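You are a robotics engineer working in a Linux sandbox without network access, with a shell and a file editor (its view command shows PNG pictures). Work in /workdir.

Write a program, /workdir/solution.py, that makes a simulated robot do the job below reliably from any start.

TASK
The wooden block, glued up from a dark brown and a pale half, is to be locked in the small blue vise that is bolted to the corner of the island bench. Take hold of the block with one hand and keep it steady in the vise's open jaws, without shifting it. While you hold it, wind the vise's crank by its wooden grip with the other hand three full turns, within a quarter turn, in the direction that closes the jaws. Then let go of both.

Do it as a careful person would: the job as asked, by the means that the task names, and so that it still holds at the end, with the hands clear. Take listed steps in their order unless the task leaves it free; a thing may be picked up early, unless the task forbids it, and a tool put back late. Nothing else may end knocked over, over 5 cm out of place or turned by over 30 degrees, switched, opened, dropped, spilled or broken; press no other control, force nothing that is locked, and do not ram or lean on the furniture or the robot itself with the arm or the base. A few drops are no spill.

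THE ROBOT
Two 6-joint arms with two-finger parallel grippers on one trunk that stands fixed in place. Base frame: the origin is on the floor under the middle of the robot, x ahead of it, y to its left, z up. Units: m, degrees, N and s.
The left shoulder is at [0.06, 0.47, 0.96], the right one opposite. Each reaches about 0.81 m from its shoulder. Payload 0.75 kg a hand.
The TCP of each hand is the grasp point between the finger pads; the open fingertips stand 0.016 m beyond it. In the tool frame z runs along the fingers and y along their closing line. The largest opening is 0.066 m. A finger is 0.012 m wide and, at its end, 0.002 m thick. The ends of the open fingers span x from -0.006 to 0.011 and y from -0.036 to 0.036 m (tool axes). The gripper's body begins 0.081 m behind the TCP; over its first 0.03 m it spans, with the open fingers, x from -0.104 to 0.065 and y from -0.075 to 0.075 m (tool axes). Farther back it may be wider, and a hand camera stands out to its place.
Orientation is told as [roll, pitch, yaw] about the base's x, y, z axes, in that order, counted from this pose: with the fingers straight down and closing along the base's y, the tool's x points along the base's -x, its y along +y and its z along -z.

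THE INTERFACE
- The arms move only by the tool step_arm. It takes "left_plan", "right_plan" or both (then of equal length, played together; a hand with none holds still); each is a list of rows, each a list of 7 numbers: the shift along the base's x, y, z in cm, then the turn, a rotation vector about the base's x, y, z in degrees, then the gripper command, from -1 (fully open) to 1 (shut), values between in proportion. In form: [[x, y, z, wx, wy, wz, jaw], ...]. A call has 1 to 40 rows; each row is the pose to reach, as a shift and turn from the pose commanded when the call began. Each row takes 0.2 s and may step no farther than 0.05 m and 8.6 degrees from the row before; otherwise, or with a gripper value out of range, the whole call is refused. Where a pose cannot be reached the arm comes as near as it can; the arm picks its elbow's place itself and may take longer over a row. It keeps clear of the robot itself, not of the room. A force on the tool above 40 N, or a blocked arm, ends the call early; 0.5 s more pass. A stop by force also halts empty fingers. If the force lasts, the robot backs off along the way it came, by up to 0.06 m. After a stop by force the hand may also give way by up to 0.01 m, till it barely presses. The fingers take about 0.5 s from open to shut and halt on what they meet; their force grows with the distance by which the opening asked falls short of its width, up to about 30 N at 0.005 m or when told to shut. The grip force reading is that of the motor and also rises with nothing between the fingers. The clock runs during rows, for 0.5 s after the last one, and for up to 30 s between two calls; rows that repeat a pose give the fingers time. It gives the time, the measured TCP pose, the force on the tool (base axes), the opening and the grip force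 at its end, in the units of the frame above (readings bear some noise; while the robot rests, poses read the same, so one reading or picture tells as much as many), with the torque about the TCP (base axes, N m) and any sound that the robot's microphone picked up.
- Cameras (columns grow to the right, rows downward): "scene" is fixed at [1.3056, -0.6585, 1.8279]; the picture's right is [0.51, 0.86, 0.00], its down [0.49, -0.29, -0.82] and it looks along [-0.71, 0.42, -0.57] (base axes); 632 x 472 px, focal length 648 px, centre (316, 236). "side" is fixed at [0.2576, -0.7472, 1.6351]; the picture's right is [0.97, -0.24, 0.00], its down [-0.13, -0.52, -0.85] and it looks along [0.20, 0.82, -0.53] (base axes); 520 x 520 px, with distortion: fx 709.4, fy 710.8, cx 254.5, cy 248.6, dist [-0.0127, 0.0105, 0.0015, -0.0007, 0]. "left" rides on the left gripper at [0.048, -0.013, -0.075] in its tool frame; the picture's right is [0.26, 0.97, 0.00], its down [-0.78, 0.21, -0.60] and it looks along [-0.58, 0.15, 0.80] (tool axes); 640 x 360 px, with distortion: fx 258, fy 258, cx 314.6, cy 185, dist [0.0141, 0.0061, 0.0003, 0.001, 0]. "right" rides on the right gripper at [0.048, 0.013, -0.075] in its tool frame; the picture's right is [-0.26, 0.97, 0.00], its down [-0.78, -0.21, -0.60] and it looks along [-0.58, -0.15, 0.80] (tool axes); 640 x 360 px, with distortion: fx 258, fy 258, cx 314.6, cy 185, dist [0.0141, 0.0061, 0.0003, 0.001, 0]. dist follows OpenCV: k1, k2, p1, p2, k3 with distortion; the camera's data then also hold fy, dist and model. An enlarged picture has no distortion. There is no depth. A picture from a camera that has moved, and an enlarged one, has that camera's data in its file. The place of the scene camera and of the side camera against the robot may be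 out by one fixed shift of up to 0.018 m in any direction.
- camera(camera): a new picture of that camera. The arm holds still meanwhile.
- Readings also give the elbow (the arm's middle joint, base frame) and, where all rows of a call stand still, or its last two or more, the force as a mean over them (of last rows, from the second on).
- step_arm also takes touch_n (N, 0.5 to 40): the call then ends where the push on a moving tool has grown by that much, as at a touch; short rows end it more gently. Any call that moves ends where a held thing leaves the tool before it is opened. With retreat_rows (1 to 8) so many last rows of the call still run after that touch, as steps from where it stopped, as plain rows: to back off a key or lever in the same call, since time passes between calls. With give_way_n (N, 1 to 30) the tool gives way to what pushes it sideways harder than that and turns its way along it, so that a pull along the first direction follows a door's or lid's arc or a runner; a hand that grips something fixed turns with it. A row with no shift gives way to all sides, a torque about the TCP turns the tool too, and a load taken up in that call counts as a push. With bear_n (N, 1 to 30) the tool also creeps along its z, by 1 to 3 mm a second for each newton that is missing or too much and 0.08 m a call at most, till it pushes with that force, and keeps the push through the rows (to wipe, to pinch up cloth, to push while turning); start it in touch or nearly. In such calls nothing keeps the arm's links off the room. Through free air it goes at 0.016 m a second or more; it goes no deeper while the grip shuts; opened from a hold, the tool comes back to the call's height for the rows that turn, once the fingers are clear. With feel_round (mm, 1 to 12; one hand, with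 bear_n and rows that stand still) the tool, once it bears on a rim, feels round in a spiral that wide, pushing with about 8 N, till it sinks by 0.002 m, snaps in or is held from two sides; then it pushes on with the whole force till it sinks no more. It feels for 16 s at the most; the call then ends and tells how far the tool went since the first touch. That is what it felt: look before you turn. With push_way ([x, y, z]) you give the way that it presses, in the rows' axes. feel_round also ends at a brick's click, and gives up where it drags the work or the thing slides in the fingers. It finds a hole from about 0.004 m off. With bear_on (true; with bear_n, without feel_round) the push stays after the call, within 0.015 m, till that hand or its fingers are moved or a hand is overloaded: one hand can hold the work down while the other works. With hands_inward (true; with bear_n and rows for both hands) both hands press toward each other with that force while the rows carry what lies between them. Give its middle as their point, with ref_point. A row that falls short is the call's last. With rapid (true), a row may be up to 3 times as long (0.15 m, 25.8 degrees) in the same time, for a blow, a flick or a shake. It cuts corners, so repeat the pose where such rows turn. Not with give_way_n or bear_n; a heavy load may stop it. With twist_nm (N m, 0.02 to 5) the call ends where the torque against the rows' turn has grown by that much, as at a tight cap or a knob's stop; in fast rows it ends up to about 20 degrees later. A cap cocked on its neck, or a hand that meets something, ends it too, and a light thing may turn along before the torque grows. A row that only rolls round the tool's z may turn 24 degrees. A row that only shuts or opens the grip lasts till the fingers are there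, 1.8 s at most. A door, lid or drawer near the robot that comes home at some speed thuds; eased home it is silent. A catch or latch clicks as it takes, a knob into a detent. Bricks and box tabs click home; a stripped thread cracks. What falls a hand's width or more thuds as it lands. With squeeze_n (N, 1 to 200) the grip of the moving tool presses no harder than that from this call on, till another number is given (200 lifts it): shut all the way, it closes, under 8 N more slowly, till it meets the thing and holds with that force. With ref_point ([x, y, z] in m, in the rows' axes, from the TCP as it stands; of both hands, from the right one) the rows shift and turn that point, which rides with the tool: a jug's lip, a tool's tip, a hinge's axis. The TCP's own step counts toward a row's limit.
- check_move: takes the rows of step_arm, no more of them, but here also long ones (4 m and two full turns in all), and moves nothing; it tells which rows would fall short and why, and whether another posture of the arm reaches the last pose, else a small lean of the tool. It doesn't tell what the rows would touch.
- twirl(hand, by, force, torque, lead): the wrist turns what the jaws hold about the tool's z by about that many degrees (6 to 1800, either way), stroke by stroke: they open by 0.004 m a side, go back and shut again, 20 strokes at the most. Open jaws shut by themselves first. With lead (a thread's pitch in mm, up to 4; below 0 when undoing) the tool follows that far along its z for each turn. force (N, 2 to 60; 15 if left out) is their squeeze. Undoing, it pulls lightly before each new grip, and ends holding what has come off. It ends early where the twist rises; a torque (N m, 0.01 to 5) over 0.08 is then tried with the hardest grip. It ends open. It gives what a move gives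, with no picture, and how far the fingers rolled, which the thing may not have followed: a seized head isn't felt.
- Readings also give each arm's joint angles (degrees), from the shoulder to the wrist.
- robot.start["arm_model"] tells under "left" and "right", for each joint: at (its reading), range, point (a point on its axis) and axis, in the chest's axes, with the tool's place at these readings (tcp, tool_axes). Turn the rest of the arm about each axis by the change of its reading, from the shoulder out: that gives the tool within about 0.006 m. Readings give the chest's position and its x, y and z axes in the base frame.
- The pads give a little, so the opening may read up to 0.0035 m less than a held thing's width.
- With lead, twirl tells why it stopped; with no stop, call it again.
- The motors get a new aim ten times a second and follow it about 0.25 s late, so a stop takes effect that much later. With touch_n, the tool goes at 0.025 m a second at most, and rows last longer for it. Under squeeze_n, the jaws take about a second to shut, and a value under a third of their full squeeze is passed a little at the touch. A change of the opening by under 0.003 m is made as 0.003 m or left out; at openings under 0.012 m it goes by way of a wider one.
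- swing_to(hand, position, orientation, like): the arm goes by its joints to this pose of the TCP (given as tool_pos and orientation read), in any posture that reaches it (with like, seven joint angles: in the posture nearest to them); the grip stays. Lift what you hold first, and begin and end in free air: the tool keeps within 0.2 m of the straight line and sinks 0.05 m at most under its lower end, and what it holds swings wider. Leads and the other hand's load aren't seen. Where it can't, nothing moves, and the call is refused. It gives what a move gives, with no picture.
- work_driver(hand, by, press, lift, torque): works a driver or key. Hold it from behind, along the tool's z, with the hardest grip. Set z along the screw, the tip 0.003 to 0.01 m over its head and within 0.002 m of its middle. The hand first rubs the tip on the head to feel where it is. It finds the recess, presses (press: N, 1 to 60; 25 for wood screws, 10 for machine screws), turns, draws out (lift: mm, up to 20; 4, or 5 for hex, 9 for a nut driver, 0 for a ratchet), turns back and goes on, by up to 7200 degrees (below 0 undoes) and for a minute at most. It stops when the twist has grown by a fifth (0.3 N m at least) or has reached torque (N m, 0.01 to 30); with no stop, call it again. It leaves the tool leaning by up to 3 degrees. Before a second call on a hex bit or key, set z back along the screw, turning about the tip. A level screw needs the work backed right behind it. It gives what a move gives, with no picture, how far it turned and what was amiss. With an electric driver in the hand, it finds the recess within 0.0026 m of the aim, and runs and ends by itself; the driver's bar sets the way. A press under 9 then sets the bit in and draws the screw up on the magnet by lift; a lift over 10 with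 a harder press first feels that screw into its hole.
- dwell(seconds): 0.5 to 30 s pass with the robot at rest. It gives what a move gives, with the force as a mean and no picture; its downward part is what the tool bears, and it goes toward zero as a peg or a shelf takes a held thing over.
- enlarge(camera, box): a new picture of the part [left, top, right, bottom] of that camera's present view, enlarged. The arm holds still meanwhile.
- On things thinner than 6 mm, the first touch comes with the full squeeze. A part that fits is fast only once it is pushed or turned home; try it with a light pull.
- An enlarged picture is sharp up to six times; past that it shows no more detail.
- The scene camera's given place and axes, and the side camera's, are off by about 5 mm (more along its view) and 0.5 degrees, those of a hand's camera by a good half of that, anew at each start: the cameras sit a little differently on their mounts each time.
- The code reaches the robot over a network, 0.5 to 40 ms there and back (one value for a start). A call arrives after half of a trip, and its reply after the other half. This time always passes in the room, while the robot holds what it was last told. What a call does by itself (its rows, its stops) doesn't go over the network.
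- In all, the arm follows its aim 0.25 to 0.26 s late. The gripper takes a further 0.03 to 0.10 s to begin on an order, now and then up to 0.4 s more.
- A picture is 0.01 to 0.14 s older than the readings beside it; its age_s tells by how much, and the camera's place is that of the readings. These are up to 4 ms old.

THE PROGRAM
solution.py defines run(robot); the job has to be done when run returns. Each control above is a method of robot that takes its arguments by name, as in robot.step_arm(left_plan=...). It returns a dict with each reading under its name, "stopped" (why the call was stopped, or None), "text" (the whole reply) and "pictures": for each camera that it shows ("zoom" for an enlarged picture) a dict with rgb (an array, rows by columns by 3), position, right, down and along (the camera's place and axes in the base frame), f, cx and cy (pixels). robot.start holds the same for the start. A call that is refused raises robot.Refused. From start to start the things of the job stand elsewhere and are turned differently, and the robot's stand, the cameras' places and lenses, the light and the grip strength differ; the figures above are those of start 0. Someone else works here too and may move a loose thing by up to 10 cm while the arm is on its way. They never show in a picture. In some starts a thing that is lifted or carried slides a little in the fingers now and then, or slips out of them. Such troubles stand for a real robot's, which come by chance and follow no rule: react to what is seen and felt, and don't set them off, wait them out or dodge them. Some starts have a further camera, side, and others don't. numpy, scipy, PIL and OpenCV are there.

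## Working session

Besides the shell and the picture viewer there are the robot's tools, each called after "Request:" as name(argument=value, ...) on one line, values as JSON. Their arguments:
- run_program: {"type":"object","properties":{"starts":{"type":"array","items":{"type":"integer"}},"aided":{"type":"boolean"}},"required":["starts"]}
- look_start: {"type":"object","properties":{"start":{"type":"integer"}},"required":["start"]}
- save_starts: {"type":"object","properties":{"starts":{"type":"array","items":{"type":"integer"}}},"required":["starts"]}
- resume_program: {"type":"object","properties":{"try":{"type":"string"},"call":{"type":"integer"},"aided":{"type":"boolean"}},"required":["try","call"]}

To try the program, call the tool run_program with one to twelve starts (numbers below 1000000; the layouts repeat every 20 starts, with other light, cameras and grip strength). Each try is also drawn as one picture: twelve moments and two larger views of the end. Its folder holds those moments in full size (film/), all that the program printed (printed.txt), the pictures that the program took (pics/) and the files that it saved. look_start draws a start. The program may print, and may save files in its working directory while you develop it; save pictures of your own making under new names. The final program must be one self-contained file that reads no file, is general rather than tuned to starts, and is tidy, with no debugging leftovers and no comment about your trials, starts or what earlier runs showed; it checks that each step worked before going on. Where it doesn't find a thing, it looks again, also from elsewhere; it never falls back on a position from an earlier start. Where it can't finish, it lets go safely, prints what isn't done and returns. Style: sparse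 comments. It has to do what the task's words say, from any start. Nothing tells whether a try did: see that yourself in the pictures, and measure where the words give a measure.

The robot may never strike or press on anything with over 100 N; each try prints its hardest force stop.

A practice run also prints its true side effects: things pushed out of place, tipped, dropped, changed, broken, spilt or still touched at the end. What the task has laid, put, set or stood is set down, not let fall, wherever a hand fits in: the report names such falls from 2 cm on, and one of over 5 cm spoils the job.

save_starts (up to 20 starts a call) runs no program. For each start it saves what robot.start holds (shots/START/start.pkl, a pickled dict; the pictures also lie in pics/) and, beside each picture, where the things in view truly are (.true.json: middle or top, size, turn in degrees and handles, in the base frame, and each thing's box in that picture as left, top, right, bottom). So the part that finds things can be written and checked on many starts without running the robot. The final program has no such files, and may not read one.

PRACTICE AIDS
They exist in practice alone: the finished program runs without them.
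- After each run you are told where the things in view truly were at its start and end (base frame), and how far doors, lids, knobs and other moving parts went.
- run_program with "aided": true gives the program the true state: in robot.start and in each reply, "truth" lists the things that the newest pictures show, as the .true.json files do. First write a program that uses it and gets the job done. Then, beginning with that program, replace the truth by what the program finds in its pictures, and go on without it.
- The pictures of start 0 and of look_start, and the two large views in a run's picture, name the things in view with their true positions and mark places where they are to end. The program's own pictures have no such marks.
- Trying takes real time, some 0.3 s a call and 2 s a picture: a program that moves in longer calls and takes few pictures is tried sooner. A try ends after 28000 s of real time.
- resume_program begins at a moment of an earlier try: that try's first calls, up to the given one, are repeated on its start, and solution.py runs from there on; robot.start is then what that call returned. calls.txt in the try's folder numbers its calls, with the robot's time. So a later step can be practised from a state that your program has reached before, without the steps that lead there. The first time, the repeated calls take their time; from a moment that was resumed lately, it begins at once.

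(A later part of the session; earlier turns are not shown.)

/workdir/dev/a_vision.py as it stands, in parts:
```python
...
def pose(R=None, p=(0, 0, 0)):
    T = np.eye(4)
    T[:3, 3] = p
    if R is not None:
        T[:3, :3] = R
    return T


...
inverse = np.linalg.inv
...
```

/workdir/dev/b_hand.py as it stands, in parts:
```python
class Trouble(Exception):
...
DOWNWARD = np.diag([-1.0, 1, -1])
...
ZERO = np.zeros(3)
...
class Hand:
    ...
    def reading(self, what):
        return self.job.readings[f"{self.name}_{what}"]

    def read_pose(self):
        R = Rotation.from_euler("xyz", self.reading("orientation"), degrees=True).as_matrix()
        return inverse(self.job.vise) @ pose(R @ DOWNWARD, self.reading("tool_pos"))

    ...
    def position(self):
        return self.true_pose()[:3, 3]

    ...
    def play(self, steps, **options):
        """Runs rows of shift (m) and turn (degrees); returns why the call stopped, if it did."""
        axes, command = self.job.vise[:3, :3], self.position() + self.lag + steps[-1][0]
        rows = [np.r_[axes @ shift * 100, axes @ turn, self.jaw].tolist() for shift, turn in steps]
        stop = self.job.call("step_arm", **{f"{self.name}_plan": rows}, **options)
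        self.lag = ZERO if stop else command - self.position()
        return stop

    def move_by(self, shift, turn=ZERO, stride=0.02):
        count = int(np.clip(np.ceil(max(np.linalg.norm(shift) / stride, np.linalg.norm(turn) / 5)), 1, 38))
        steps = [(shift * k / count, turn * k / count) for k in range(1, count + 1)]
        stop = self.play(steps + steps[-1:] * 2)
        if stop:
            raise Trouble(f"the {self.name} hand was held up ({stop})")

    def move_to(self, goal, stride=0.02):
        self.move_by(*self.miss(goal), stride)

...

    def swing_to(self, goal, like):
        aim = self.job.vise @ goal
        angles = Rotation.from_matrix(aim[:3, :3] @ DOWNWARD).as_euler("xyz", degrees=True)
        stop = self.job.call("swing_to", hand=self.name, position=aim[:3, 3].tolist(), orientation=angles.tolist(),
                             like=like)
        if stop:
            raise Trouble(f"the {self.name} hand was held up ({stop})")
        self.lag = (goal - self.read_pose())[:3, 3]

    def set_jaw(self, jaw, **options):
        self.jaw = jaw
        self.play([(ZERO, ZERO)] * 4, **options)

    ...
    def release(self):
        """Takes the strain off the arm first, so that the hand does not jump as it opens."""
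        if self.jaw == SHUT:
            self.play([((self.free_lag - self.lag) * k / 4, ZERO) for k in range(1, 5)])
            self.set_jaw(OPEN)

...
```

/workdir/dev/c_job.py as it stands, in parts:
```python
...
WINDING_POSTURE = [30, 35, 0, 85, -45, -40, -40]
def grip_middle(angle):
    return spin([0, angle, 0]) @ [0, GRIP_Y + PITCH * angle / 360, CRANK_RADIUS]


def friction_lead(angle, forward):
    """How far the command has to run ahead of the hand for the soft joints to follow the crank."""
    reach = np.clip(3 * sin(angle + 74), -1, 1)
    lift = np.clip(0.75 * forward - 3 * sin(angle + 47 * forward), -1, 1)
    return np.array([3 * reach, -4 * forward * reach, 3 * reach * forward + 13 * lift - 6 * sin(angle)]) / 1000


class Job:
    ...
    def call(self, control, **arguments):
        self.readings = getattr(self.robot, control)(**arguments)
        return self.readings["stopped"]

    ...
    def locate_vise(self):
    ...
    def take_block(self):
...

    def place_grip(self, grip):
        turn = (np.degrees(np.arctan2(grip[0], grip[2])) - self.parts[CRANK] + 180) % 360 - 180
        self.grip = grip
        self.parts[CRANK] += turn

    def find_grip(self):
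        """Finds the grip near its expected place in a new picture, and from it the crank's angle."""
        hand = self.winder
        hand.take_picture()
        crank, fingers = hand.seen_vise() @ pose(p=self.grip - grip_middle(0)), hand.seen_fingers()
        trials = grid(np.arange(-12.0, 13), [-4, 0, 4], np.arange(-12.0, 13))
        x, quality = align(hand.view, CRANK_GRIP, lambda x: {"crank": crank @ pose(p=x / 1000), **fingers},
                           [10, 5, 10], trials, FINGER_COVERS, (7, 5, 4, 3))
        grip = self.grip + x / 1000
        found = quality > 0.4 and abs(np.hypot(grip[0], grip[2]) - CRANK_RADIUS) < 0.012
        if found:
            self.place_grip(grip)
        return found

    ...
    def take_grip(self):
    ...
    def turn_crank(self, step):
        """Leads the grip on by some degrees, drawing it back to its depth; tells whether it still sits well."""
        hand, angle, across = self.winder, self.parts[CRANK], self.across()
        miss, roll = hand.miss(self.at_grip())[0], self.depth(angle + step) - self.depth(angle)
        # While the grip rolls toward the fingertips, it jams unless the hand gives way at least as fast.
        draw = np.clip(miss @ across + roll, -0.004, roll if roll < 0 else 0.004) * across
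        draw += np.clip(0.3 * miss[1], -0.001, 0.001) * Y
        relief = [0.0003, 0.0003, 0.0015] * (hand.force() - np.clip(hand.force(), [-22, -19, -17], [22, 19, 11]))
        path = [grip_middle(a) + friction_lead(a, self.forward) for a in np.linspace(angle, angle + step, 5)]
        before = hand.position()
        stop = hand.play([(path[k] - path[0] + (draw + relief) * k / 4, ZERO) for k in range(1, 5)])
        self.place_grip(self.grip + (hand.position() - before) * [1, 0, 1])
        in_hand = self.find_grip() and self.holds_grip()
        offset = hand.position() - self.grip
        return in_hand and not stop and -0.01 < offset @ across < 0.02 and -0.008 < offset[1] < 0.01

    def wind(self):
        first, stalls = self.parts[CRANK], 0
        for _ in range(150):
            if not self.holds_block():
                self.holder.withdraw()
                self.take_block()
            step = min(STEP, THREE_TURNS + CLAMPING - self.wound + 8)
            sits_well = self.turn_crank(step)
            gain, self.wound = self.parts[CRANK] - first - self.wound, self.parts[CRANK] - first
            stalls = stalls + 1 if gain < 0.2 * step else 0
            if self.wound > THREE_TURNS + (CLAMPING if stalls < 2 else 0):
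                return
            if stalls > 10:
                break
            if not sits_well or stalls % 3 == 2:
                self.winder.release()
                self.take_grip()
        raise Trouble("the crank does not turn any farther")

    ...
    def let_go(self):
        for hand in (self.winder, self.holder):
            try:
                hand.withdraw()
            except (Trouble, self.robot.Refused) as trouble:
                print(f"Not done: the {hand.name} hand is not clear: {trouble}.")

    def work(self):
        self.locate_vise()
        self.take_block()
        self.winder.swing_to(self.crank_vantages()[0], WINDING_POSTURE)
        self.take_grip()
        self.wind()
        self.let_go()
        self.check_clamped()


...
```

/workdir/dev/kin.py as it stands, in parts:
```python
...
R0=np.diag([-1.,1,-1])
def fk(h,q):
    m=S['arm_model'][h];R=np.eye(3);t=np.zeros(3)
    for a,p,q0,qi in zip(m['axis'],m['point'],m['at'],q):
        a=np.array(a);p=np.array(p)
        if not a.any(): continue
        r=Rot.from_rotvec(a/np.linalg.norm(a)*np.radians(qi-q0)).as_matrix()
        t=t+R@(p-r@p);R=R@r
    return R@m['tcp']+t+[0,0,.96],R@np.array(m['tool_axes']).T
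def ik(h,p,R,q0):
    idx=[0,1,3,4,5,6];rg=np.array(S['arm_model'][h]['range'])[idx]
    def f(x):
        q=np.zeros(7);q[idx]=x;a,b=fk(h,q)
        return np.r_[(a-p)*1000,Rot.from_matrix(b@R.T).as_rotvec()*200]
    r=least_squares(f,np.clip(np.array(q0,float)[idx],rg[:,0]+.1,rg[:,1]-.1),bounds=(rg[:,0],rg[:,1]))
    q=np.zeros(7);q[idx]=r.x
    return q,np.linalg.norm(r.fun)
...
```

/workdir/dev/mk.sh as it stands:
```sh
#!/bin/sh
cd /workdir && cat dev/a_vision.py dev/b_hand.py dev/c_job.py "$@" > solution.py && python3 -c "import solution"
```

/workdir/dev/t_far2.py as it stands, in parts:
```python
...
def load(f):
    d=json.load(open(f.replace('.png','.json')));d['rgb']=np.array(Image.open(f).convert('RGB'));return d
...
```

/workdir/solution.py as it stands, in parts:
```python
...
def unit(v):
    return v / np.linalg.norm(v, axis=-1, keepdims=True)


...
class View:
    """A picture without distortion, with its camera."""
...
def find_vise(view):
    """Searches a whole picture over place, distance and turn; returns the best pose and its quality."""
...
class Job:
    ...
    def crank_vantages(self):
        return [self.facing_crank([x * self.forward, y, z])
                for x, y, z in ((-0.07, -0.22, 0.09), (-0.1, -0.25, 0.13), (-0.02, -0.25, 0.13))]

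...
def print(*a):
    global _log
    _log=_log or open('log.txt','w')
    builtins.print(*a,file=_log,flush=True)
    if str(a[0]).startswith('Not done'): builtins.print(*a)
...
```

View /workdir/runs/021_start39/film.png

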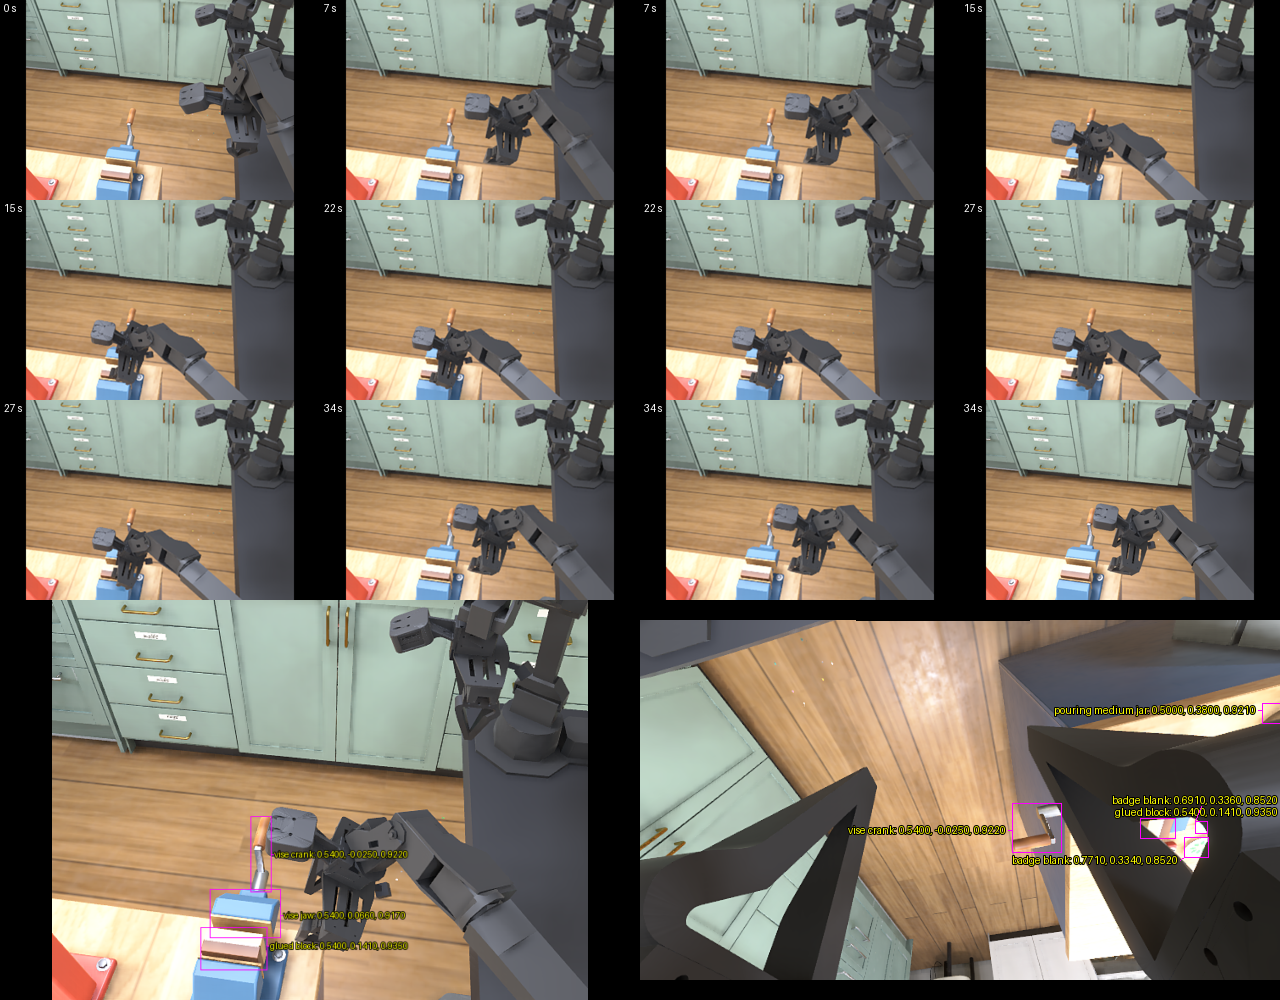

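```bash
cd /workdir && cat > dev/k5.py <<'EOF'
import sys;sys.path.insert(0,'/workdir')
from kin import *
import solution as S_
np.set_printoptions(precision=0,suppress=True,linewidth=150)
print(np.array(S['arm_model']['right']['range']).T)
j=S_.Job.__new__(S_.Job);j.forward=1
def path(qa,qb):
    P=np.array([fk('right',qa+(qb-qa)*t)[0] for t in np.linspace(0,1,41)])
    d=S_.unit(P[-1]-P[0]);r=P-P[0];t=np.clip(r@d,0,np.linalg.norm(r[-1]))
    return np.linalg.norm(r-t[:,None]*d,axis=1).max().round(3),(P[:,2].min()-min(P[0,2],P[-1,2])).round(3)
if __name__=='__main__':
  for y0 in(-.47,-.31,-.25):
    q0,_=ik('right',np.array([.3,y0,1.158]),R0,[0,-19,0,91,0,109,0])
    for X,Y in((.54,0),(.59,0),(.54,.05),(.525,-.015),(.525,.015)):
        for g in j.crank_vantages()[:1]:
            q,e=ik('right',g[:3,3]+[X,Y,.89],g[:3,:3],S_.WINDING_POSTURE)
            print(y0,X,Y,q0,q,round(e),path(q0,q))
EOF
cd dev; python3 k5.py; cd ..; python3 - <<'EOF'
import pickle,glob
for i in range(20):
    S=pickle.load(open(f'/workdir/shots/{i}/start.pkl','rb'));print(i,S['right_tool_pos'],S['right_joint angles'],S['arm_model']['right']['point'][1])
EOF
cat runs/021_start39/pics/000_right.json; cat runs/021_start39/pics/000_left.json
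```

```text
[[-175. -104.    0.    2. -175. -105. -175.]
 [ 175.   70.    0.  178.  175.  126.  175.]]
-0.47 0.54 0 [ -0. -20.   0.  91.   0. 109.  -0.] [ 16.  11.   0. 127. -56. -50. -39.] 0 (np.float64(0.184), np.float64(0.0))
-0.47 0.59 0 [ -0. -20.   0.  91.   0. 109.  -0.] [ 14.  18.   0. 117. -62. -49. -33.] 0 (np.float64(0.19), np.float64(0.0))
-0.47 0.54 0.05 [ -0. -20.   0.  91.   0. 109.  -0.] [ 24.  13.   0. 124. -48. -45. -42.] 0 (np.float64(0.175), np.float64(0.0))
-0.47 0.525 -0.015 [ -0. -20.   0.  91.   0. 109.  -0.] [ 14.   8.   0. 131. -57. -52. -40.] 0 (np.float64(0.185), np.float64(0.0))
-0.47 0.525 0.015 [ -0. -20.   0.  91.   0. 109.  -0.] [ 19.  10.   0. 130. -52. -49. -42.] 0 (np.float64(0.179), np.float64(0.0))
-0.31 0.54 0 [ 34. -11.   0.  83.   0. 108.  34.] [ 16.  11.   0. 127. -56. -50. -39.] 0 (np.float64(0.12), np.float64(0.0))
-0.31 0.59 0 [ 34. -11.   0.  83.   0. 108.  34.] [ 14.  18.   0. 117. -62. -49. -33.] 0 (np.float64(0.118), np.float64(0.0))
-0.31 0.54 0.05 [ 34. -11.   0.  83.   0. 108.  34.] [ 24.  13.   0. 124. -48. -45. -42.] 0 (np.float64(0.11), np.float64(0.0))
-0.31 0.525 -0.015 [ 34. -11.   0.  83.   0. 108.  34.] [ 14.   8.   0. 131. -57. -52. -40.] 0 (np.float64(0.124), np.float64(0.0))
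-0.31 0.525 0.015 [ 34. -11.   0.  83.   0. 108.  34.] [ 19.  10.   0. 130. -52. -49. -42.] 0 (np.float64(0.117), np.float64(0.0))
-0.25 0.54 0 [ 43.  -4.   0.  75.   0. 108.  42.] [ 16.  11.   0. 127. -56. -50. -39.] 0 (np.float64(0.102), np.float64(0.0))
-0.25 0.59 0 [ 43.  -4.   0.  75.   0. 108.  42.] [ 14.  18.   0. 117. -62. -49. -33.] 0 (np.float64(0.099), np.float64(0.0))
-0.25 0.54 0.05 [ 43.  -4.   0.  75.   0. 108.  42.] [ 24.  13.   0. 124. -48. -45. -42.] 0 (np.float64(0.09), np.float64(0.0))
-0.25 0.525 -0.015 [ 43.  -4.   0.  75.   0. 108.  42.] [ 14.   8.   0. 131. -57. -52. -40.] 0 (np.float64(0.108), np.float64(0.0))
-0.25 0.525 0.015 [ 43.  -4.   0.  75.   0. 108.  42.] [ 19.  10.   0. 130. -52. -49. -42.] 0 (np.float64(0.099), np.float64(0.0))
0 [0.3005, -0.4702, 1.1578] [0.0, -19.2, 0.0, 90.8, 0.0, 108.9, 0.2] [0.06, -0.47, 0.0]
1 [0.3005, -0.4701, 1.1583] [-0.1, -19.2, 0.0, 90.7, 0.1, 108.9, 0.1] [0.06, -0.47, 0.0]
2 [0.2667, -0.1146, 1.1832] [59.8, 20.8, 0.0, 36.2, 0.0, 123.7, 59.7] [0.06, -0.47, 0.0]
3 [0.2619, -0.1249, 1.1836] [59.7, 16.9, 0.0, 42.2, 0.0, 121.5, 59.5] [0.06, -0.47, 0.0]
4 [0.2619, -0.1247, 1.184] [59.7, 17.0, 0.0, 42.1, 0.1, 121.5, 59.5] [0.06, -0.47, 0.0]
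5 [0.2611, -0.1263, 1.1838] [59.7, 16.4, 0.0, 43.1, 0.0, 121.1, 59.7] [0.06, -0.47, 0.0]
6 [0.3008, -0.4702, 1.1581] [0.0, -19.2, 0.0, 90.7, 0.0, 108.9, 0.1] [0.06, -0.47, 0.0]
7 [0.3006, -0.4704, 1.1582] [0.0, -19.2, 0.0, 90.7, -0.1, 108.9, -0.2] [0.06, -0.47, 0.0]
8 [0.267, -0.1145, 1.1827] [59.8, 20.9, 0.0, 36.0, 0.0, 123.8, 59.7] [0.06, -0.47, 0.0]
9 [0.3005, -0.4704, 1.1583] [-0.1, -19.2, 0.0, 90.7, 0.1, 108.9, 0.1] [0.06, -0.47, 0.0]
10 [0.2584, -0.1326, 1.1842] [59.5, 14.5, 0.0, 45.9, 0.1, 120.2, 59.5] [0.06, -0.47, 0.0]
11 [0.3006, -0.4696, 1.1588] [0.1, -19.2, 0.0, 90.7, 0.1, 108.9, 0.1] [0.06, -0.47, 0.0]
12 [0.2631, -0.1222, 1.1836] [59.7, 17.9, 0.0, 40.7, 0.2, 122.0, 59.6] [0.06, -0.47, 0.0]
13 [0.2687, -0.1096, 1.183] [59.9, 22.9, 0.0, 32.6, 0.0, 125.2, 59.9] [0.06, -0.47, 0.0]
14 [0.3008, -0.4694, 1.1583] [0.1, -19.2, 0.0, 90.7, 0.0, 108.9, 0.1] [0.06, -0.47, 0.0]
15 [0.3005, -0.4703, 1.1588] [0.0, -19.2, 0.0, 90.7, -0.1, 108.9, -0.2] [0.06, -0.47, 0.0]
16 [0.3006, -0.4701, 1.1582] [-0.1, -19.2, 0.0, 90.7, 0.1, 108.9, -0.2] [0.06, -0.47, 0.0]
17 [0.3004, -0.4701, 1.1585] [0.1, -19.3, 0.0, 90.8, -0.1, 108.9, 0.1] [0.06, -0.47, 0.0]
18 [0.3004, -0.4703, 1.1586] [0.1, -19.2, 0.0, 90.7, -0.1, 108.9, -0.2] [0.06, -0.47, 0.0]
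19 [0.2683, -0.1112, 1.183] [59.9, 22.3, 0.0, 33.6, 0.0, 124.8, 59.8] [0.06, -0.47, 0.0]
{"position": [0.2139, -0.1136, 1.2586], "right": [0.257, 0.9663, -0.0112], "down": [0.7781, -0.2, 0.5955], "along": [0.5732, -0.1617, -0.8033], "f": 258.0, "cx": 314.6, "cy": 185.0, "fy": 258.0, "dist": [0.0141, 0.0061, 0.0003, 0.001, 0], "model": "radial", "age_s": 0.025}{"position": [0.2102, 0.1186, 1.2586], "right": [-0.2532, 0.9673, 0.0104], "down": [0.778, 0.1972, 0.5966], "along": [0.5751, 0.1592, -0.8025], "f": 258.0, "cx": 314.6, "cy": 185.0, "fy": 258.0, "dist": [0.0141, 0.0061, 0.0003, 0.001, 0], "model": "radial", "age_s": 0.05}
```

```bash
cd /workdir/dev && cat > k6.py <<'EOF'
from k5 import *
g=j.crank_vantages()[0]
q,e=ik('right',g[:3,3]+[.54,0,.89],g[:3,:3],S_.WINDING_POSTURE)
for q0 in([59.9,22.3,0,33.6,0,124.8,59.8],[59.9,22.9,0,32.6,0,125.2,59.9],[59.8,20.8,0,36.2,0,123.7,59.7],[59.7,16.4,0,43.1,0,121.1,59.7]):
    q0=np.array(q0);print(q0,path(q0,q))
for t in np.linspace(0,1,9):
    p,R=fk('right',q0+(q-q0)*t);print(p*1000,R[:,2]*100)
for st in([.3,-.33,1.16],[.3,-.3,1.12],[.32,-.35,1.1],[.35,-.3,1.15],[.28,-.28,1.2]):
    qs,e=ik('right',np.array(st),R0,[30,-11,0,83,0,108,30]);print(st,qs,round(e),path(qs,q))
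EOF
python3 k6.py; grep -h "swing" ../runs/021_start38/calls.txt; python3 -c "
import pickle;S=pickle.load(open('/workdir/shots/19/start.pkl','rb'));print(S['text'][:1500])"
```

```text
[[-175. -104.    0.    2. -175. -105. -175.]
 [ 175.   70.    0.  178.  175.  126.  175.]]
[ 60.  22.   0.  34.   0. 125.  60.] (np.float64(0.137), np.float64(0.0))
[ 60.  23.   0.  33.   0. 125.  60.] (np.float64(0.139), np.float64(0.0))
[ 60.  21.   0.  36.   0. 124.  60.] (np.float64(0.134), np.float64(0.0))
[ 60.  16.   0.  43.   0. 121.  60.] (np.float64(0.124), np.float64(0.0))
[ 261. -126. 1184.] [  -0.   -1. -100.]
[ 347. -114. 1144.] [ 21.   8. -97.]
[ 429. -121. 1112.] [ 43.  13. -89.]
[ 497. -141. 1087.] [ 61.  16. -77.]
[ 544. -164. 1065.] [ 74.  23. -63.]
[ 565. -183. 1043.] [ 80.  34. -50.]
[ 559. -198. 1018.] [ 78.  49. -39.]
[ 526. -209.  995.] [ 69.  66. -30.]
[ 470. -220.  980.] [ 54.  82. -20.]
[0.3, -0.33, 1.16] [ 30. -13.   0.  84.   0. 108.  30.] 0 (np.float64(0.128), np.float64(0.0))
[0.3, -0.3, 1.12] [ 35. -11.   0.  91.   0. 100.  35.] 0 (np.float64(0.101), np.float64(0.0))
[0.32, -0.35, 1.1] [ 25. -13.   0.  97.   0.  97.  25.] 0 (np.float64(0.125), np.float64(0.0))
[0.35, -0.3, 1.15] [ 30.  -2.   0.  75.   0. 107.  30.] 0 (np.float64(0.134), np.float64(0.0))
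[0.28, -0.28, 1.2] [ 41.  -7.   0.  70.   0. 117.  41.] 0 (np.float64(0.121), np.float64(0.0))
14 29.3 s swing_to
time_s: 0.0
left_tool_pos: [0.2528, 0.1428, 1.1846]
left_orientation: [0.5, 0.2, 0.0]
left_force: [0.5, 0.0, 0.2]
left_moment: [-0.03, 0.03, 0.02]
left_finger_gap: 0.066
left_grasp_force: 0.0
left_joint angles: [59.5, 11.3, 0.0, 50.5, 0.0, 118.8, 59.4]
left_elbow: [0.12, 0.3691, 1.2419]
right_tool_pos: [0.2683, -0.1112, 1.183]
right_orientation: [-0.6, 0.3, 0.0]
right_force: [-1.1, -1.8, -2.5]
right_moment: [0.05, -0.02, 0.0]
right_finger_gap: 0.066
right_grasp_force: 0.0
right_joint angles: [59.9, 22.3, 0.0, 33.6, 0.0, 124.8, 59.8]
right_elbow: [0.145, -0.3241, 1.215]
chest position: [0.0, -0.0002, 0.9599]
chest axes: [[1.0, 0.0, 0.0], [0.0, 1.0, 0.0], [0.0, 0.0, 1.0]]
```

```bash
cd /workdir && cat > dev/e10.py <<'EOF'


def _work(self):
    self.locate_vise()
    self.take_block()
    h=self.winder
    def attempt(tag,goal):
        try:
            h.swing_to(goal,WINDING_POSTURE);builtins.print(tag,'ok',h.reading('joint angles'));return True
        except self.robot.Refused as e:
            builtins.print(tag,'refused',e,h.reading('joint angles'));return False
    v=self.crank_vantages()
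    if not attempt('first',v[0]) and not attempt('again',v[0]):
        h.move_to(inverse(self.vise)@pose(DOWNWARD,[.3,-.3,1.13]))
        attempt('staged',v[0])
    self.let_go()
Job.work=_work
EOF
dev/mk.sh dev/dbg.py dev/e10.py
```

```text
(no output)
```

Request:
run_program(starts=[39], aided=true)

```text
start 39: the program ran to its end; ended at 35 s after 20 calls; force stops 0; side effects: none; picture: runs/022_start39/film.png
truly, at the start (base frame, m): glued block middle [0.54, 0.141, 0.935], turned 0.0 degrees; vise crank middle [0.54, -0.025, 0.922], turned to 0.0 degrees (shut 0.0, open 1800.0); pouring medium pump middle [0.515, 0.38, 1.025], slid to -0.0 (shut 0.0, open 0.013); vise jaw middle [0.54, 0.066, 0.917], slid to 0.0 (shut -0.001, open 0.041); pouring medium jar middle [0.5, 0.38, 0.921], turned 90.0 degrees
truly, at the end (base frame, m): glued block middle [0.541, 0.142, 0.935], turned 0.0 degrees; vise crank middle [0.54, -0.025, 0.922], turned to 0.0 degrees (shut 0.0, open 1800.0); vise jaw middle [0.54, 0.066, 0.917], slid to 0.0 (shut -0.001, open 0.041); pouring medium pump middle [0.515, 0.38, 1.025], slid to -0.0 (shut 0.0, open 0.013); pouring medium jar middle [0.5, 0.38, 0.921], turned 90.0 degrees; badge blank middle [0.611, 0.334, 0.852], turned 89.0 degrees; badge press lever middle [0.802, 0.246, 1.143], turned to -0.0 degrees (shut 0.0, open 80.0); badge blank middle [0.691, 0.336, 0.852], turned 88.0 degrees; badge press ram middle [0.84, 0.21, 0.946], slid to -0.0 (shut -0.001, open 0.036); badge blank middle [0.771, 0.334, 0.852], turned 88.0 degrees
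truly, parts that move: vise crank turns from 0 (shut) to 1800 (open) degrees: 0 at the start, 0 to 0 on the way, 0 at the end; pouring medium pump slides from 0 (shut) to 13 (open) mm: -0 at the start, -0 to -0 on the way, -0 at the end; vise jaw slides from -1 (shut) to 41 (open) mm: 0 at the start, 0 to 0 on the way, 0 at the end; badge press lever turns from 0 (shut) to 80 (open) degrees: -0 at the start, -0 to -0 on the way, -0 at the end; badge press ram slides from -1 (shut) to 36 (open) mm: -0 at the start, -0 to -0 on the way, -0 at the end; badge press die tray slides from 0 (shut) to 85 (open) mm: 0 at the start, 0 to 0 on the way, 0 at the end
first ok [13.7, 10.4, 0.0, 130.3, -58.7, -50.9, -38.5]
```

```bash
cd /workdir && cat runs/021_start39/calls.txt | tr '\n' ';'; echo; python3 - <<'EOF'
import sys,json,glob;sys.path.insert(0,'/workdir')
import os;os.chdir('/tmp')
from solution import *
import builtins
from PIL import Image
def load(f):
    d=json.load(open(f.replace('.png','.json')));d['rgb']=np.array(Image.open(f).convert('RGB'));return d
fs=[f for f in glob.glob('/workdir/runs/021_start39/pics/000_s*.png')]
r=max((find_vise(View(load(f))) for f in fs),key=lambda f:f[1])
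builtins.print(fs,r[1],r[0].round(5).tolist())
open('/workdir/dev/e11.py','w').write(f'''

def _work(self):
    self.vise=np.array({r[0].tolist()})
    h=self.winder
    builtins.print(h.reading('joint angles'),self.holder.reading('joint angles'),self.holder.reading('finger_gap'))
    def attempt(tag,goal):
        try:
            h.swing_to(goal,WINDING_POSTURE);builtins.print(tag,'ok',h.reading('joint angles'));return True
        except self.robot.Refused as e:
            builtins.print(tag,'refused',e,h.reading('joint angles'));return False
    v=self.crank_vantages()
    if not attempt('first',v[0]) and not attempt('again',v[0]):
        h.move_to(inverse(self.vise)@pose(DOWNWARD,[.3,-.3,1.13]))
        attempt('staged',v[0])
Job.work=_work
''')
EOF
dev/mk.sh dev/dbg.py dev/e11.py
```

```text
1 7.2 s step_arm;2 8.8 s step_arm;3 8.8 s camera;4 12.2 s step_arm;5 12.2 s camera;6 15.4 s step_arm;7 15.4 s camera;8 16.7 s step_arm;9 16.7 s camera;10 19.1 s step_arm;11 20.2 s step_arm;12 20.2 s camera;13 21.8 s step_arm;14 22.9 s step_arm;15 24.0 s step_arm;16 27.0 s step_arm;17 28.3 s step_arm;18 29.8 s step_arm;19 31.3 s step_arm;20 33.6 s step_arm;
['/workdir/runs/021_start39/pics/000_scene.png', '/workdir/runs/021_start39/pics/000_side.png'] 0.7716262975778547 [[1.0, 0.00109, 0.0029, 0.5293], [-0.00112, 0.99996, 0.00915, -0.01765], [-0.00289, -0.00915, 0.99995, 0.88747], [0.0, 0.0, 0.0, 1.0]]
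```

Request:
resume_program(try="021_start39", call=16)

```text
start 39: the program ran to its end; ended at 31 s after 2 calls; force stops 0; side effects: glue up is still touched; picture: runs/023_start39/film.png
truly, at the start (base frame, m): glued block middle [0.54, 0.141, 0.935], turned 0.0 degrees; vise crank middle [0.54, -0.025, 0.922], turned to 0.0 degrees (shut 0.0, open 1800.0); pouring medium pump middle [0.515, 0.38, 1.025], slid to -0.0 (shut 0.0, open 0.013); vise jaw middle [0.54, 0.066, 0.917], slid to 0.0 (shut -0.001, open 0.041); pouring medium jar middle [0.5, 0.38, 0.921], turned 90.0 degrees
truly, at the end (base frame, m): glued block middle [0.54, 0.141, 0.935], turned 0.0 degrees; vise crank middle [0.54, -0.025, 0.922], turned to 0.0 degrees (shut 0.0, open 1800.0); vise jaw middle [0.54, 0.066, 0.917], slid to 0.0 (shut -0.001, open 0.041); badge blank middle [0.611, 0.334, 0.852], turned 89.0 degrees; pouring medium pump middle [0.515, 0.38, 1.025], slid to -0.0 (shut 0.0, open 0.013); pouring medium jar middle [0.5, 0.38, 0.921], turned 90.0 degrees; badge blank middle [0.691, 0.336, 0.852], turned 88.0 degrees; badge press ram middle [0.84, 0.21, 0.946], slid to -0.0 (shut -0.001, open 0.036); badge blank middle [0.771, 0.334, 0.852], turned 88.0 degrees; badge press lever middle [0.802, 0.246, 1.143], turned to -0.0 degrees (shut 0.0, open 80.0); badge press die tray middle [0.857, 0.21, 0.876], slid to 0.0 (shut 0.0, open 0.085); resin lamp middle [0.7, 0.55, 0.902], turned 90.0 degrees
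truly, parts that move: vise crank turns from 0 (shut) to 1800 (open) degrees: 0 at the start, 0 to 0 on the way, 0 at the end; pouring medium pump slides from 0 (shut) to 13 (open) mm: -0 at the start, -0 to -0 on the way, -0 at the end; vise jaw slides from -1 (shut) to 41 (open) mm: 0 at the start, 0 to 0 on the way, 0 at the end; badge press lever turns from 0 (shut) to 80 (open) degrees: -0 at the start, -0 to -0 on the way, -0 at the end; badge press ram slides from -1 (shut) to 36 (open) mm: -0 at the start, -0 to -0 on the way, -0 at the end; badge press die tray slides from 0 (shut) to 85 (open) mm: 0 at the start, 0 to 0 on the way, 0 at the end
[59.5, 16.0, 0.0, 43.9, 0.2, 120.9, 59.5] [42.9, 28.1, 0.0, 71.9, -27.3, 55.2, 49.6] 0.0355
first refused it found no way there; nothing moved [59.5, 16.0, 0.0, 43.9, 0.2, 120.9, 59.5]
again ok [13.6, 10.3, 0.0, 130.2, -59.0, -51.2, -38.3]
```

```bash
cd /workdir && for s in 57 77; do grep -n -B4 -A12 NOTFOUND runs/021_start$s/log.txt | cut -c1-135 | sed 's/ L\[.*//'; echo; done; python3 dev/sum.py 021_start37 w | cut -c1-3000
```

```text
100-grip t171 q0.83 a 1000.1 r69.3 u  4.6 v 1.2 dy-0.9 F[14.8, 18.5, -23.5] lag[ 1.6  3.8 58.3] g17.3
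101-grip t172 q0.91 a  999.8 r68.5 u  4.5 v 0.7 dy-0.8 F[6.3, 9.5, -28.9] lag[ 8.3  0.9 74.9] g17.7
102-grip t174 q0.91 a 1000.7 r68.4 u  5.6 v 1.0 dy-1.2 F[-1.6, 4.7, -29.0] lag[14.4 -2.5 82.5] g17.3
103-   open r 0.066 -> 0.0656 0.0 pos [-58.1 -30.3  31.9]
104:grip t177 q0.28 a 1000.7 r68.4 u  2.0 v 3.7 dy-1.2 F[4.6, 3.9, -1.7] lag[-1.   2.3 15.9] g65.6
105-look r t182 q0.62 m0.84 pos [ -70.4 -217.7   94.9] err [17.4 -4.5 -3.7] [ 0.5  0.6 -4.7] lag[-1.4 -3.  19. ] c1016.2 j0.0 
106-look r t190 q0.60 m0.84 pos [ -67.4 -136.6   41.4] err [19.4 -5.2 -5.9] [-0.3  0.8 -4.5] lag[3.3 2.5 6.7] c1016.5 j0.0 
107-look r t191 q0.57 m0.84 pos [-62.7 -90.8  29.1] err [19.4 -5.  -7.6] [-0.2  0.7 -4.4] lag[1.3 3.1 7.7] c1015.6 j0.0 
108-grip t191 q0.85 a 1015.4 r68.1 u -1.0 v-60.0 dy 1.6 F[-11.1, -12.1, 4.7] lag[1.3 3.1 7.7] g65.6
109-look r t195 q0.53 m0.84 pos [-65.4 -28.8  27.3] err [19.5 -3.7 -8.7] [-0.2  0.9 -4. ] lag[1.4 4.3 9.7] c1015.2 j0.0 
110-grip t195 q0.88 a 1015.0 r68.0 u -3.0 v 3.6 dy 0.0 F[-10.8, -14.2, 4.5] lag[1.4 4.3 9.7] g65.6
111-   open r 0 -> 0.0201 10.5 pos [-65.5 -27.2  27. ]
112-grip t203 q0.94 a 1016.7 r67.6 u  0.7 v 7.1 dy-0.0 F[-13.7, -10.5, 0.8] lag[10.  -1.8 22.3] g19.7
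113-grip t204 q0.85 a 1024.4 r67.1 u  4.8 v 6.9 dy-0.5 F[-12.1, -7.7, -4.7] lag[12.8 -3.5 31. ] g17.7
114-grip t206 q0.83 a 1038.3 r66.7 u  6.7 v 6.1 dy-0.6 F[-18.0, -12.3, -0.2] lag[13.  -3.8 25.8] g17.0
115-grip t208 q0.78 a 1054.8 r65.9 u  9.2 v 6.1 dy-0.4 F[-17.1, -12.2, 1.0] lag[10.8 -4.9 16. ] g16.3
116-grip t209 q0.82 a 1068.8 r65.6 u 12.2 v 6.0 dy-0.1 F[-18.9, -14.7, 3.8] lag[11.7 -6.   9.7] g15.6

97-grip t170 q0.86 a 1003.6 r69.6 u  2.8 v 0.1 dy-1.6 F[17.3, 16.6, -23.5] lag[-0.7  5.5 58.3] g17.8
98-grip t171 q0.83 a 1004.0 r69.3 u  2.9 v 0.1 dy-2.0 F[6.3, 9.7, -27.4] lag[ 7.5  2.8 73.1] g17.8
99-grip t173 q0.87 a 1007.1 r69.1 u  4.1 v 0.7 dy-2.0 F[-1.3, 3.2, -26.6] lag[14.1 -0.9 79.5] g17.8
100-   open r 0.066 -> 0.0655 0.0 pos [-57.7 -30.7  41.5]
101:grip t176 q0.38 a 1007.1 r69.1 u  0.5 v 3.9 dy-2.0 F[6.5, 7.2, -1.2] lag[-0.5  3.  18.8] g65.5
102-look r t182 q0.60 m0.81 pos [ -74.2 -220.2   91.9] err [  8.5 -20.6  -5.9] [ 0.9  0.2 -5.4] lag[-0.3 -3.  18.8] c1024.5 j0.0 
103-look r t189 q0.49 m0.81 pos [ -58.5 -136.2   50.1] err [ 11.7 -20.2  -7.3] [ 0.4  0.2 -5.1] lag[1.7 3.3 7.2] c1024.1 j0.0 
104-look r t192 q0.43 m0.81 pos [-59.6 -90.   37.2] err [ 12.3 -19.6  -8.8] [ 0.4  0.2 -4.9] lag[1.8 3.6 8. ] c1023.7 j0.0 
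105-grip t192 q0.79 a 1023.4 r67.8 u -2.7 v-58.9 dy 1.2 F[-12.0, -11.9, 4.6] lag[1.8 3.6 8. ] g65.5
106-look r t195 q0.46 m0.81 pos [-58.9 -26.2  38.8] err [ 13.7 -17.4  -8.5] [ 0.1  0.6 -4.4] lag[1.7 3.  8.3] c1024.3 j0.0 
107-grip t195 q0.82 a 1024.2 r68.0 u -2.8 v 6.2 dy-0.2 F[-10.7, -15.1, 4.8] lag[1.7 3.  8.3] g65.5
108-   open r 0 -> 0.0196 9.9 pos [-59.9 -24.1  38.2]
109-grip t203 q0.66 a 1027.9 r67.5 u  2.2 v10.8 dy 0.1 F[-14.4, -9.8, 4.3] lag[10.1 -2.8 11.7] g18.9
110-   open r 0.066 -> 0.0661 0.1 pos [-49.5 -21.   40.3]
111-grip t207 q0.70 a 1028.3 r67.9 u  4.2 v11.1 dy 0.0 F[-6.9, -8.7, 3.0] lag[-0.1  2.8  8.5] g66.1
112-grip t208 q0.73 a 1028.3 r68.1 u  3.5 v 2.3 dy-0.2 F[12.0, 13.8, -6.1] lag[-0.9  2.8 27.9] g66.1
113-grip t210 q0.79 a 1028.4 r68.3 u -3.7 v 3.9 dy 0.3 F[10.4, 12.0, -6.5] lag[-0.2  0.3 30.5] g66.1

== 021_start37
-0 u-4 v-58 F-13,-11,3 l1,2,10 open | -0 u-5 v1 F-14,-14,4 l2,5,9 open | 18 u-1 v2 F-20,-18,5 l2,3,7 | 36 u4 v3 F-16,-12,7 l1,2,6 | 51 u7 v3 F-14,-10,7 l2,1,0 | 67 u9 v3 F-10,-6,10 l1,0,-4 | 90 u10 v2 F-10,-6,10 l0,1,-1 | 110 u11 v1 F-10,-10,10 l-2,5,2 | 119 u12 v1 F11,6,4 l-10,9,3 | 140 u12 v1 F16,8,-1 l-9,10,16 | 167 u17 v1 F14,7,-0 l-5,10,22 | 191 u20 v2 F21,14,-4 l-6,11,25 | 214 u19 v1 F21,15,-5 l-7,12,26 | 234 u17 v1 F20,12,-8 l-10,12,30 | 250 u14 v1 F23,14,-10 l-12,13,35 | 266 u12 v1 F20,11,-12 l-12,13,41 | 284 u9 v2 F22,18,-14 l-9,10,47 | 285 u8 v1 F5,2,-19 l0,8,71 | 288 u9 v2 F2,4,-26 l7,3,91 | 301 u10 v5 F0,0,3 l1,1,4 open | 301 u4 v2 F11,11,-11 l1,2,29 open | 301 u-4 v2 F12,12,-11 l1,1,29 open | 310 u-2 v2 F-15,-14,-4 l9,1,29 | 329 u-1 v3 F-19,-18,2 l7,-0,15 | 344 u4 v3 F-19,-18,5 l6,-1,6 | 357 u6 v4 F-18,-12,7 l7,-2,4 | 372 u9 v4 F-18,-13,7 l6,-2,3 | 387 u12 v4 F-17,-12,7 l5,-3,1 | 402 u14 v4 F-11,-6,10 l4,-4,-3 | 416 u17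 v4 F-10,-6,11 l2,-5,-9 | 436 u16 v-0 F-5,-2,12 l-1,-2,-8 | 461 u15 v-4 F2,1,8 l-5,3,-2 | 476 u13 v-4 F16,9,2 l-10,9,3 | 500 u13 v-4 F17,9,-4 l-8,12,19 | 525 u18 v-4 F20,12,-9 l-6,12,24 | 550 u20 v-4 F20,13,-9 l-8,13,27 | 553 u21 v-6 F12,10,-10 l4,3,28 open | 553 u15 v1 F14,12,-14 l3,5,32 open | 553 u13 v1 F15,13,-13 l3,6,34 open | 571 u10 v1 F19,17,-15 l-0,6,35 | 591 u7 v1 F19,18,-18 l-1,7,38 | 611 u6 v1 F19,17,-17 l-4,8,40 | 626 u4 v1 F15,12,-18 l-5,8,46 | 638 u3 v0 F4,6,-1 l0,0,0 | 638 u0 v5 F0,-1,-8 l0,2,20 open | 641 u-7 v5 F4,4,4 l-2,-1,-7 open | 641 u-3 v1 F4,3,5 l-3,-1,-13 open | 640 u-4 v2 F-7,-2,-8 l10,-4,18 | 645 u-3 v2 F-12,-4,-14 l17,-8,38 | 670 u-2 v1 F-6,3,-16 l15,-10,36 | 692 u-5 v-2 F-16,-9,-5 l14,-8,19 | 719 u-9 v-2 F-21,-15,-1 l9,-7,6 | 741 u-7 v-2 F-22,-16,2 l10,-7,4 | 762 u-4 v-2 F-23,-16,3 l10,-6,3 | 784 u0 v-1 F-25,-17,5 l8,-7,4 | 795 u6 v-0 F-20,-13,8 l8,-7,-7 | 817 u9 v-1 F-24,-17,11 l8,-5,-6 | 824 u12 v-0 F-12,-11,9 l-0,-1,-12 | 830 u12 v0 F12,9,6 l-11,4,-17 | 849 u11 v-0 F14,8,2 l-11,8,-7 | 874 u16 v-0 F15,7,-4 l-9,8,4 | 900 u20 v0 F21,14,-8 l-8,9,9 | 902 u21 v-0 F-4,-5,7 l0,-1,-7 open | 902 u18 v-1 F12,10,-9 l1,2,10 open | 902 u16 v0 F13,11,-14 l2,4,22 open | 902 u14 v2 F12,10,-13 l1,4,22 open | 920 u10 v3 F21,19,-17 l-0,4,26 | 941 u8 v3 F19,18,-18 l-1,5,28 | 960 u6 v2 F16,14,-19 l-2,5,29 | 977 u5 v2 F17,16,-21 l-6,6,33 | 993 u4 v2 F16,16,-21 l-5,4,34 | 995 u3 v2 F4,4,1 l0,0,0 | 995 u3 v2 F4,2,-8 l0,3,22 open | 994 u-4 v6 F10,12,-6 l-1,-0,10 open | 995 u-4 v2 F8,8,-0 l-2,-0,0 open | 994 u-5 v2 F1,0,2 l-1,0,-8 open | 994 u-2 v1 F-5,-6,6 l-0,0,-7 open | 991 u-3 v1 F5,9,-13 l5,-2,22 | 993 u-1 v-0 F-1,-2,6 l-1,-0,-9 open | 991 u-1 v-1 F4,8,-12 l4,-2,20 | 1002 u-3 v-2 F2,7,-17 l9,-3,33 | 1017 u-2 v-2 F-5,1,-17 l12,-6,41 | 1041 u-2 v-2 F-8,-3,-13 l9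,-6,32 | 1064 u-7 v-3 F-19,-14,-3 l8,-5,14 | 1088 u-10 v-3 F-22,-19,-1 l8,-4,9 | 1100 u-8 v-3 F-26,-20,1 l9,-4,8 | 
 steps 65 q>0.66 r 66.2..69.4 u -9.6..20.3 v -4.5..4.3 |F|<33 end 1100.0 L [1.000e-01 1.409e+02 8.700e+01]..[  1.6 143.8  87.7]
  L [ -0.1 143.   87.5] grasp@0(u0,v0) grasp@288(u9,v2) grasp@550(u20,v-4) STOP@626 grasp@638(u3,v0) grasp@900(u20,v0) STOP@993 grasp@995(u3,v2) grasp@991(u-3,v1)
  lq 0.74 0.70 0.72 0.75 0.57 0.59 0.59 0.60 0.61 0.56 | bq 0.66 0.74 0.73 0.52 0.51 | [' j0.1']
```

```bash
cd /workdir && cp dev/c_job.py dev/c_job_v21.py && cp dev/b_hand.py dev/b_hand_v21.py && python3 - <<'EOF'
p='dev/b_hand.py';s=open(p).read()
old=s[s.index("    def swing_to(self, goal, like):"):s.index("    def set_jaw(")]
new='''    def swing_to(self, goal, posture):
        """Goes there by the joints; tells whether a way was found that ends near the given posture."""
        aim = self.job.vise @ goal
        angles = Rotation.from_matrix(aim[:3, :3] @ DOWNWARD).as_euler("xyz", degrees=True)
        try:
            stop = self.job.call("swing_to", hand=self.name, position=aim[:3, 3].tolist(),
                                 orientation=angles.tolist(), like=posture)
        except self.job.robot.Refused:
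            return False
        if stop:
            raise Trouble(f"the {self.name} hand was held up ({stop})")
        self.lag = (goal - self.read_pose())[:3, 3]
        return np.abs(np.subtract(self.reading("joint angles"), posture))[4:].max() < 90

'''
s=s.replace(old,new);open(p,'w').write(s)
p='dev/c_job.py';s=open(p).read()
s=s.replace('''    def place_grip(self, grip):''','''    def face_crank(self):
        for _ in range(3):
            if any(self.winder.swing_to(goal, WINDING_POSTURE) for goal in self.crank_vantages()):
                return
            self.winder.move_by(-0.04 * Y)
        raise Trouble("the hand finds no way to the crank")

    def place_grip(self, grip):''')
s=s.replace('''        self.winder.swing_to(self.crank_vantages()[0], WINDING_POSTURE)
''','''        self.face_crank()
''')
old='''        path = [grip_middle(a) + friction_lead(a, self.forward) for a in np.linspace(angle, angle + step, 5)]
        before = hand.position()
        stop = hand.play([(path[k] - path[0] + (draw + relief) * k / 4, ZERO) for k in range(1, 5)])
        self.place_grip(self.grip + (hand.position() - before) * [1, 0, 1])
'''
new='''        path = [grip_middle(angle + step * t) + friction_lead(angle + step * t, self.forward) + (draw + relief) * t
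                for t in np.linspace(0, 1, 7)]
        before = hand.position()
        stop = hand.play([(point - path[0], ZERO) for point in path[1:]])
        self.carry_grip(before)
'''
assert old in s;s=s.replace(old,new)
s=s.replace('''    def find_grip(self):''','''    def carry_grip(self, before):
        """Expects the grip to have moved along with the hand."""
        self.place_grip(self.grip + (self.winder.position() - before) * [1, 0, 1])

    def find_grip(self):''')
old='''                self.winder.release()
                self.take_grip()
'''
new='''                before = self.winder.position()
                self.winder.release()
                self.carry_grip(before)
                self.take_grip()
'''
assert old in s;s=s.replace(old,new)
open(p,'w').write(s)
EOF
dev/mk.sh dev/dbg.py
```

```text
(no output)
```

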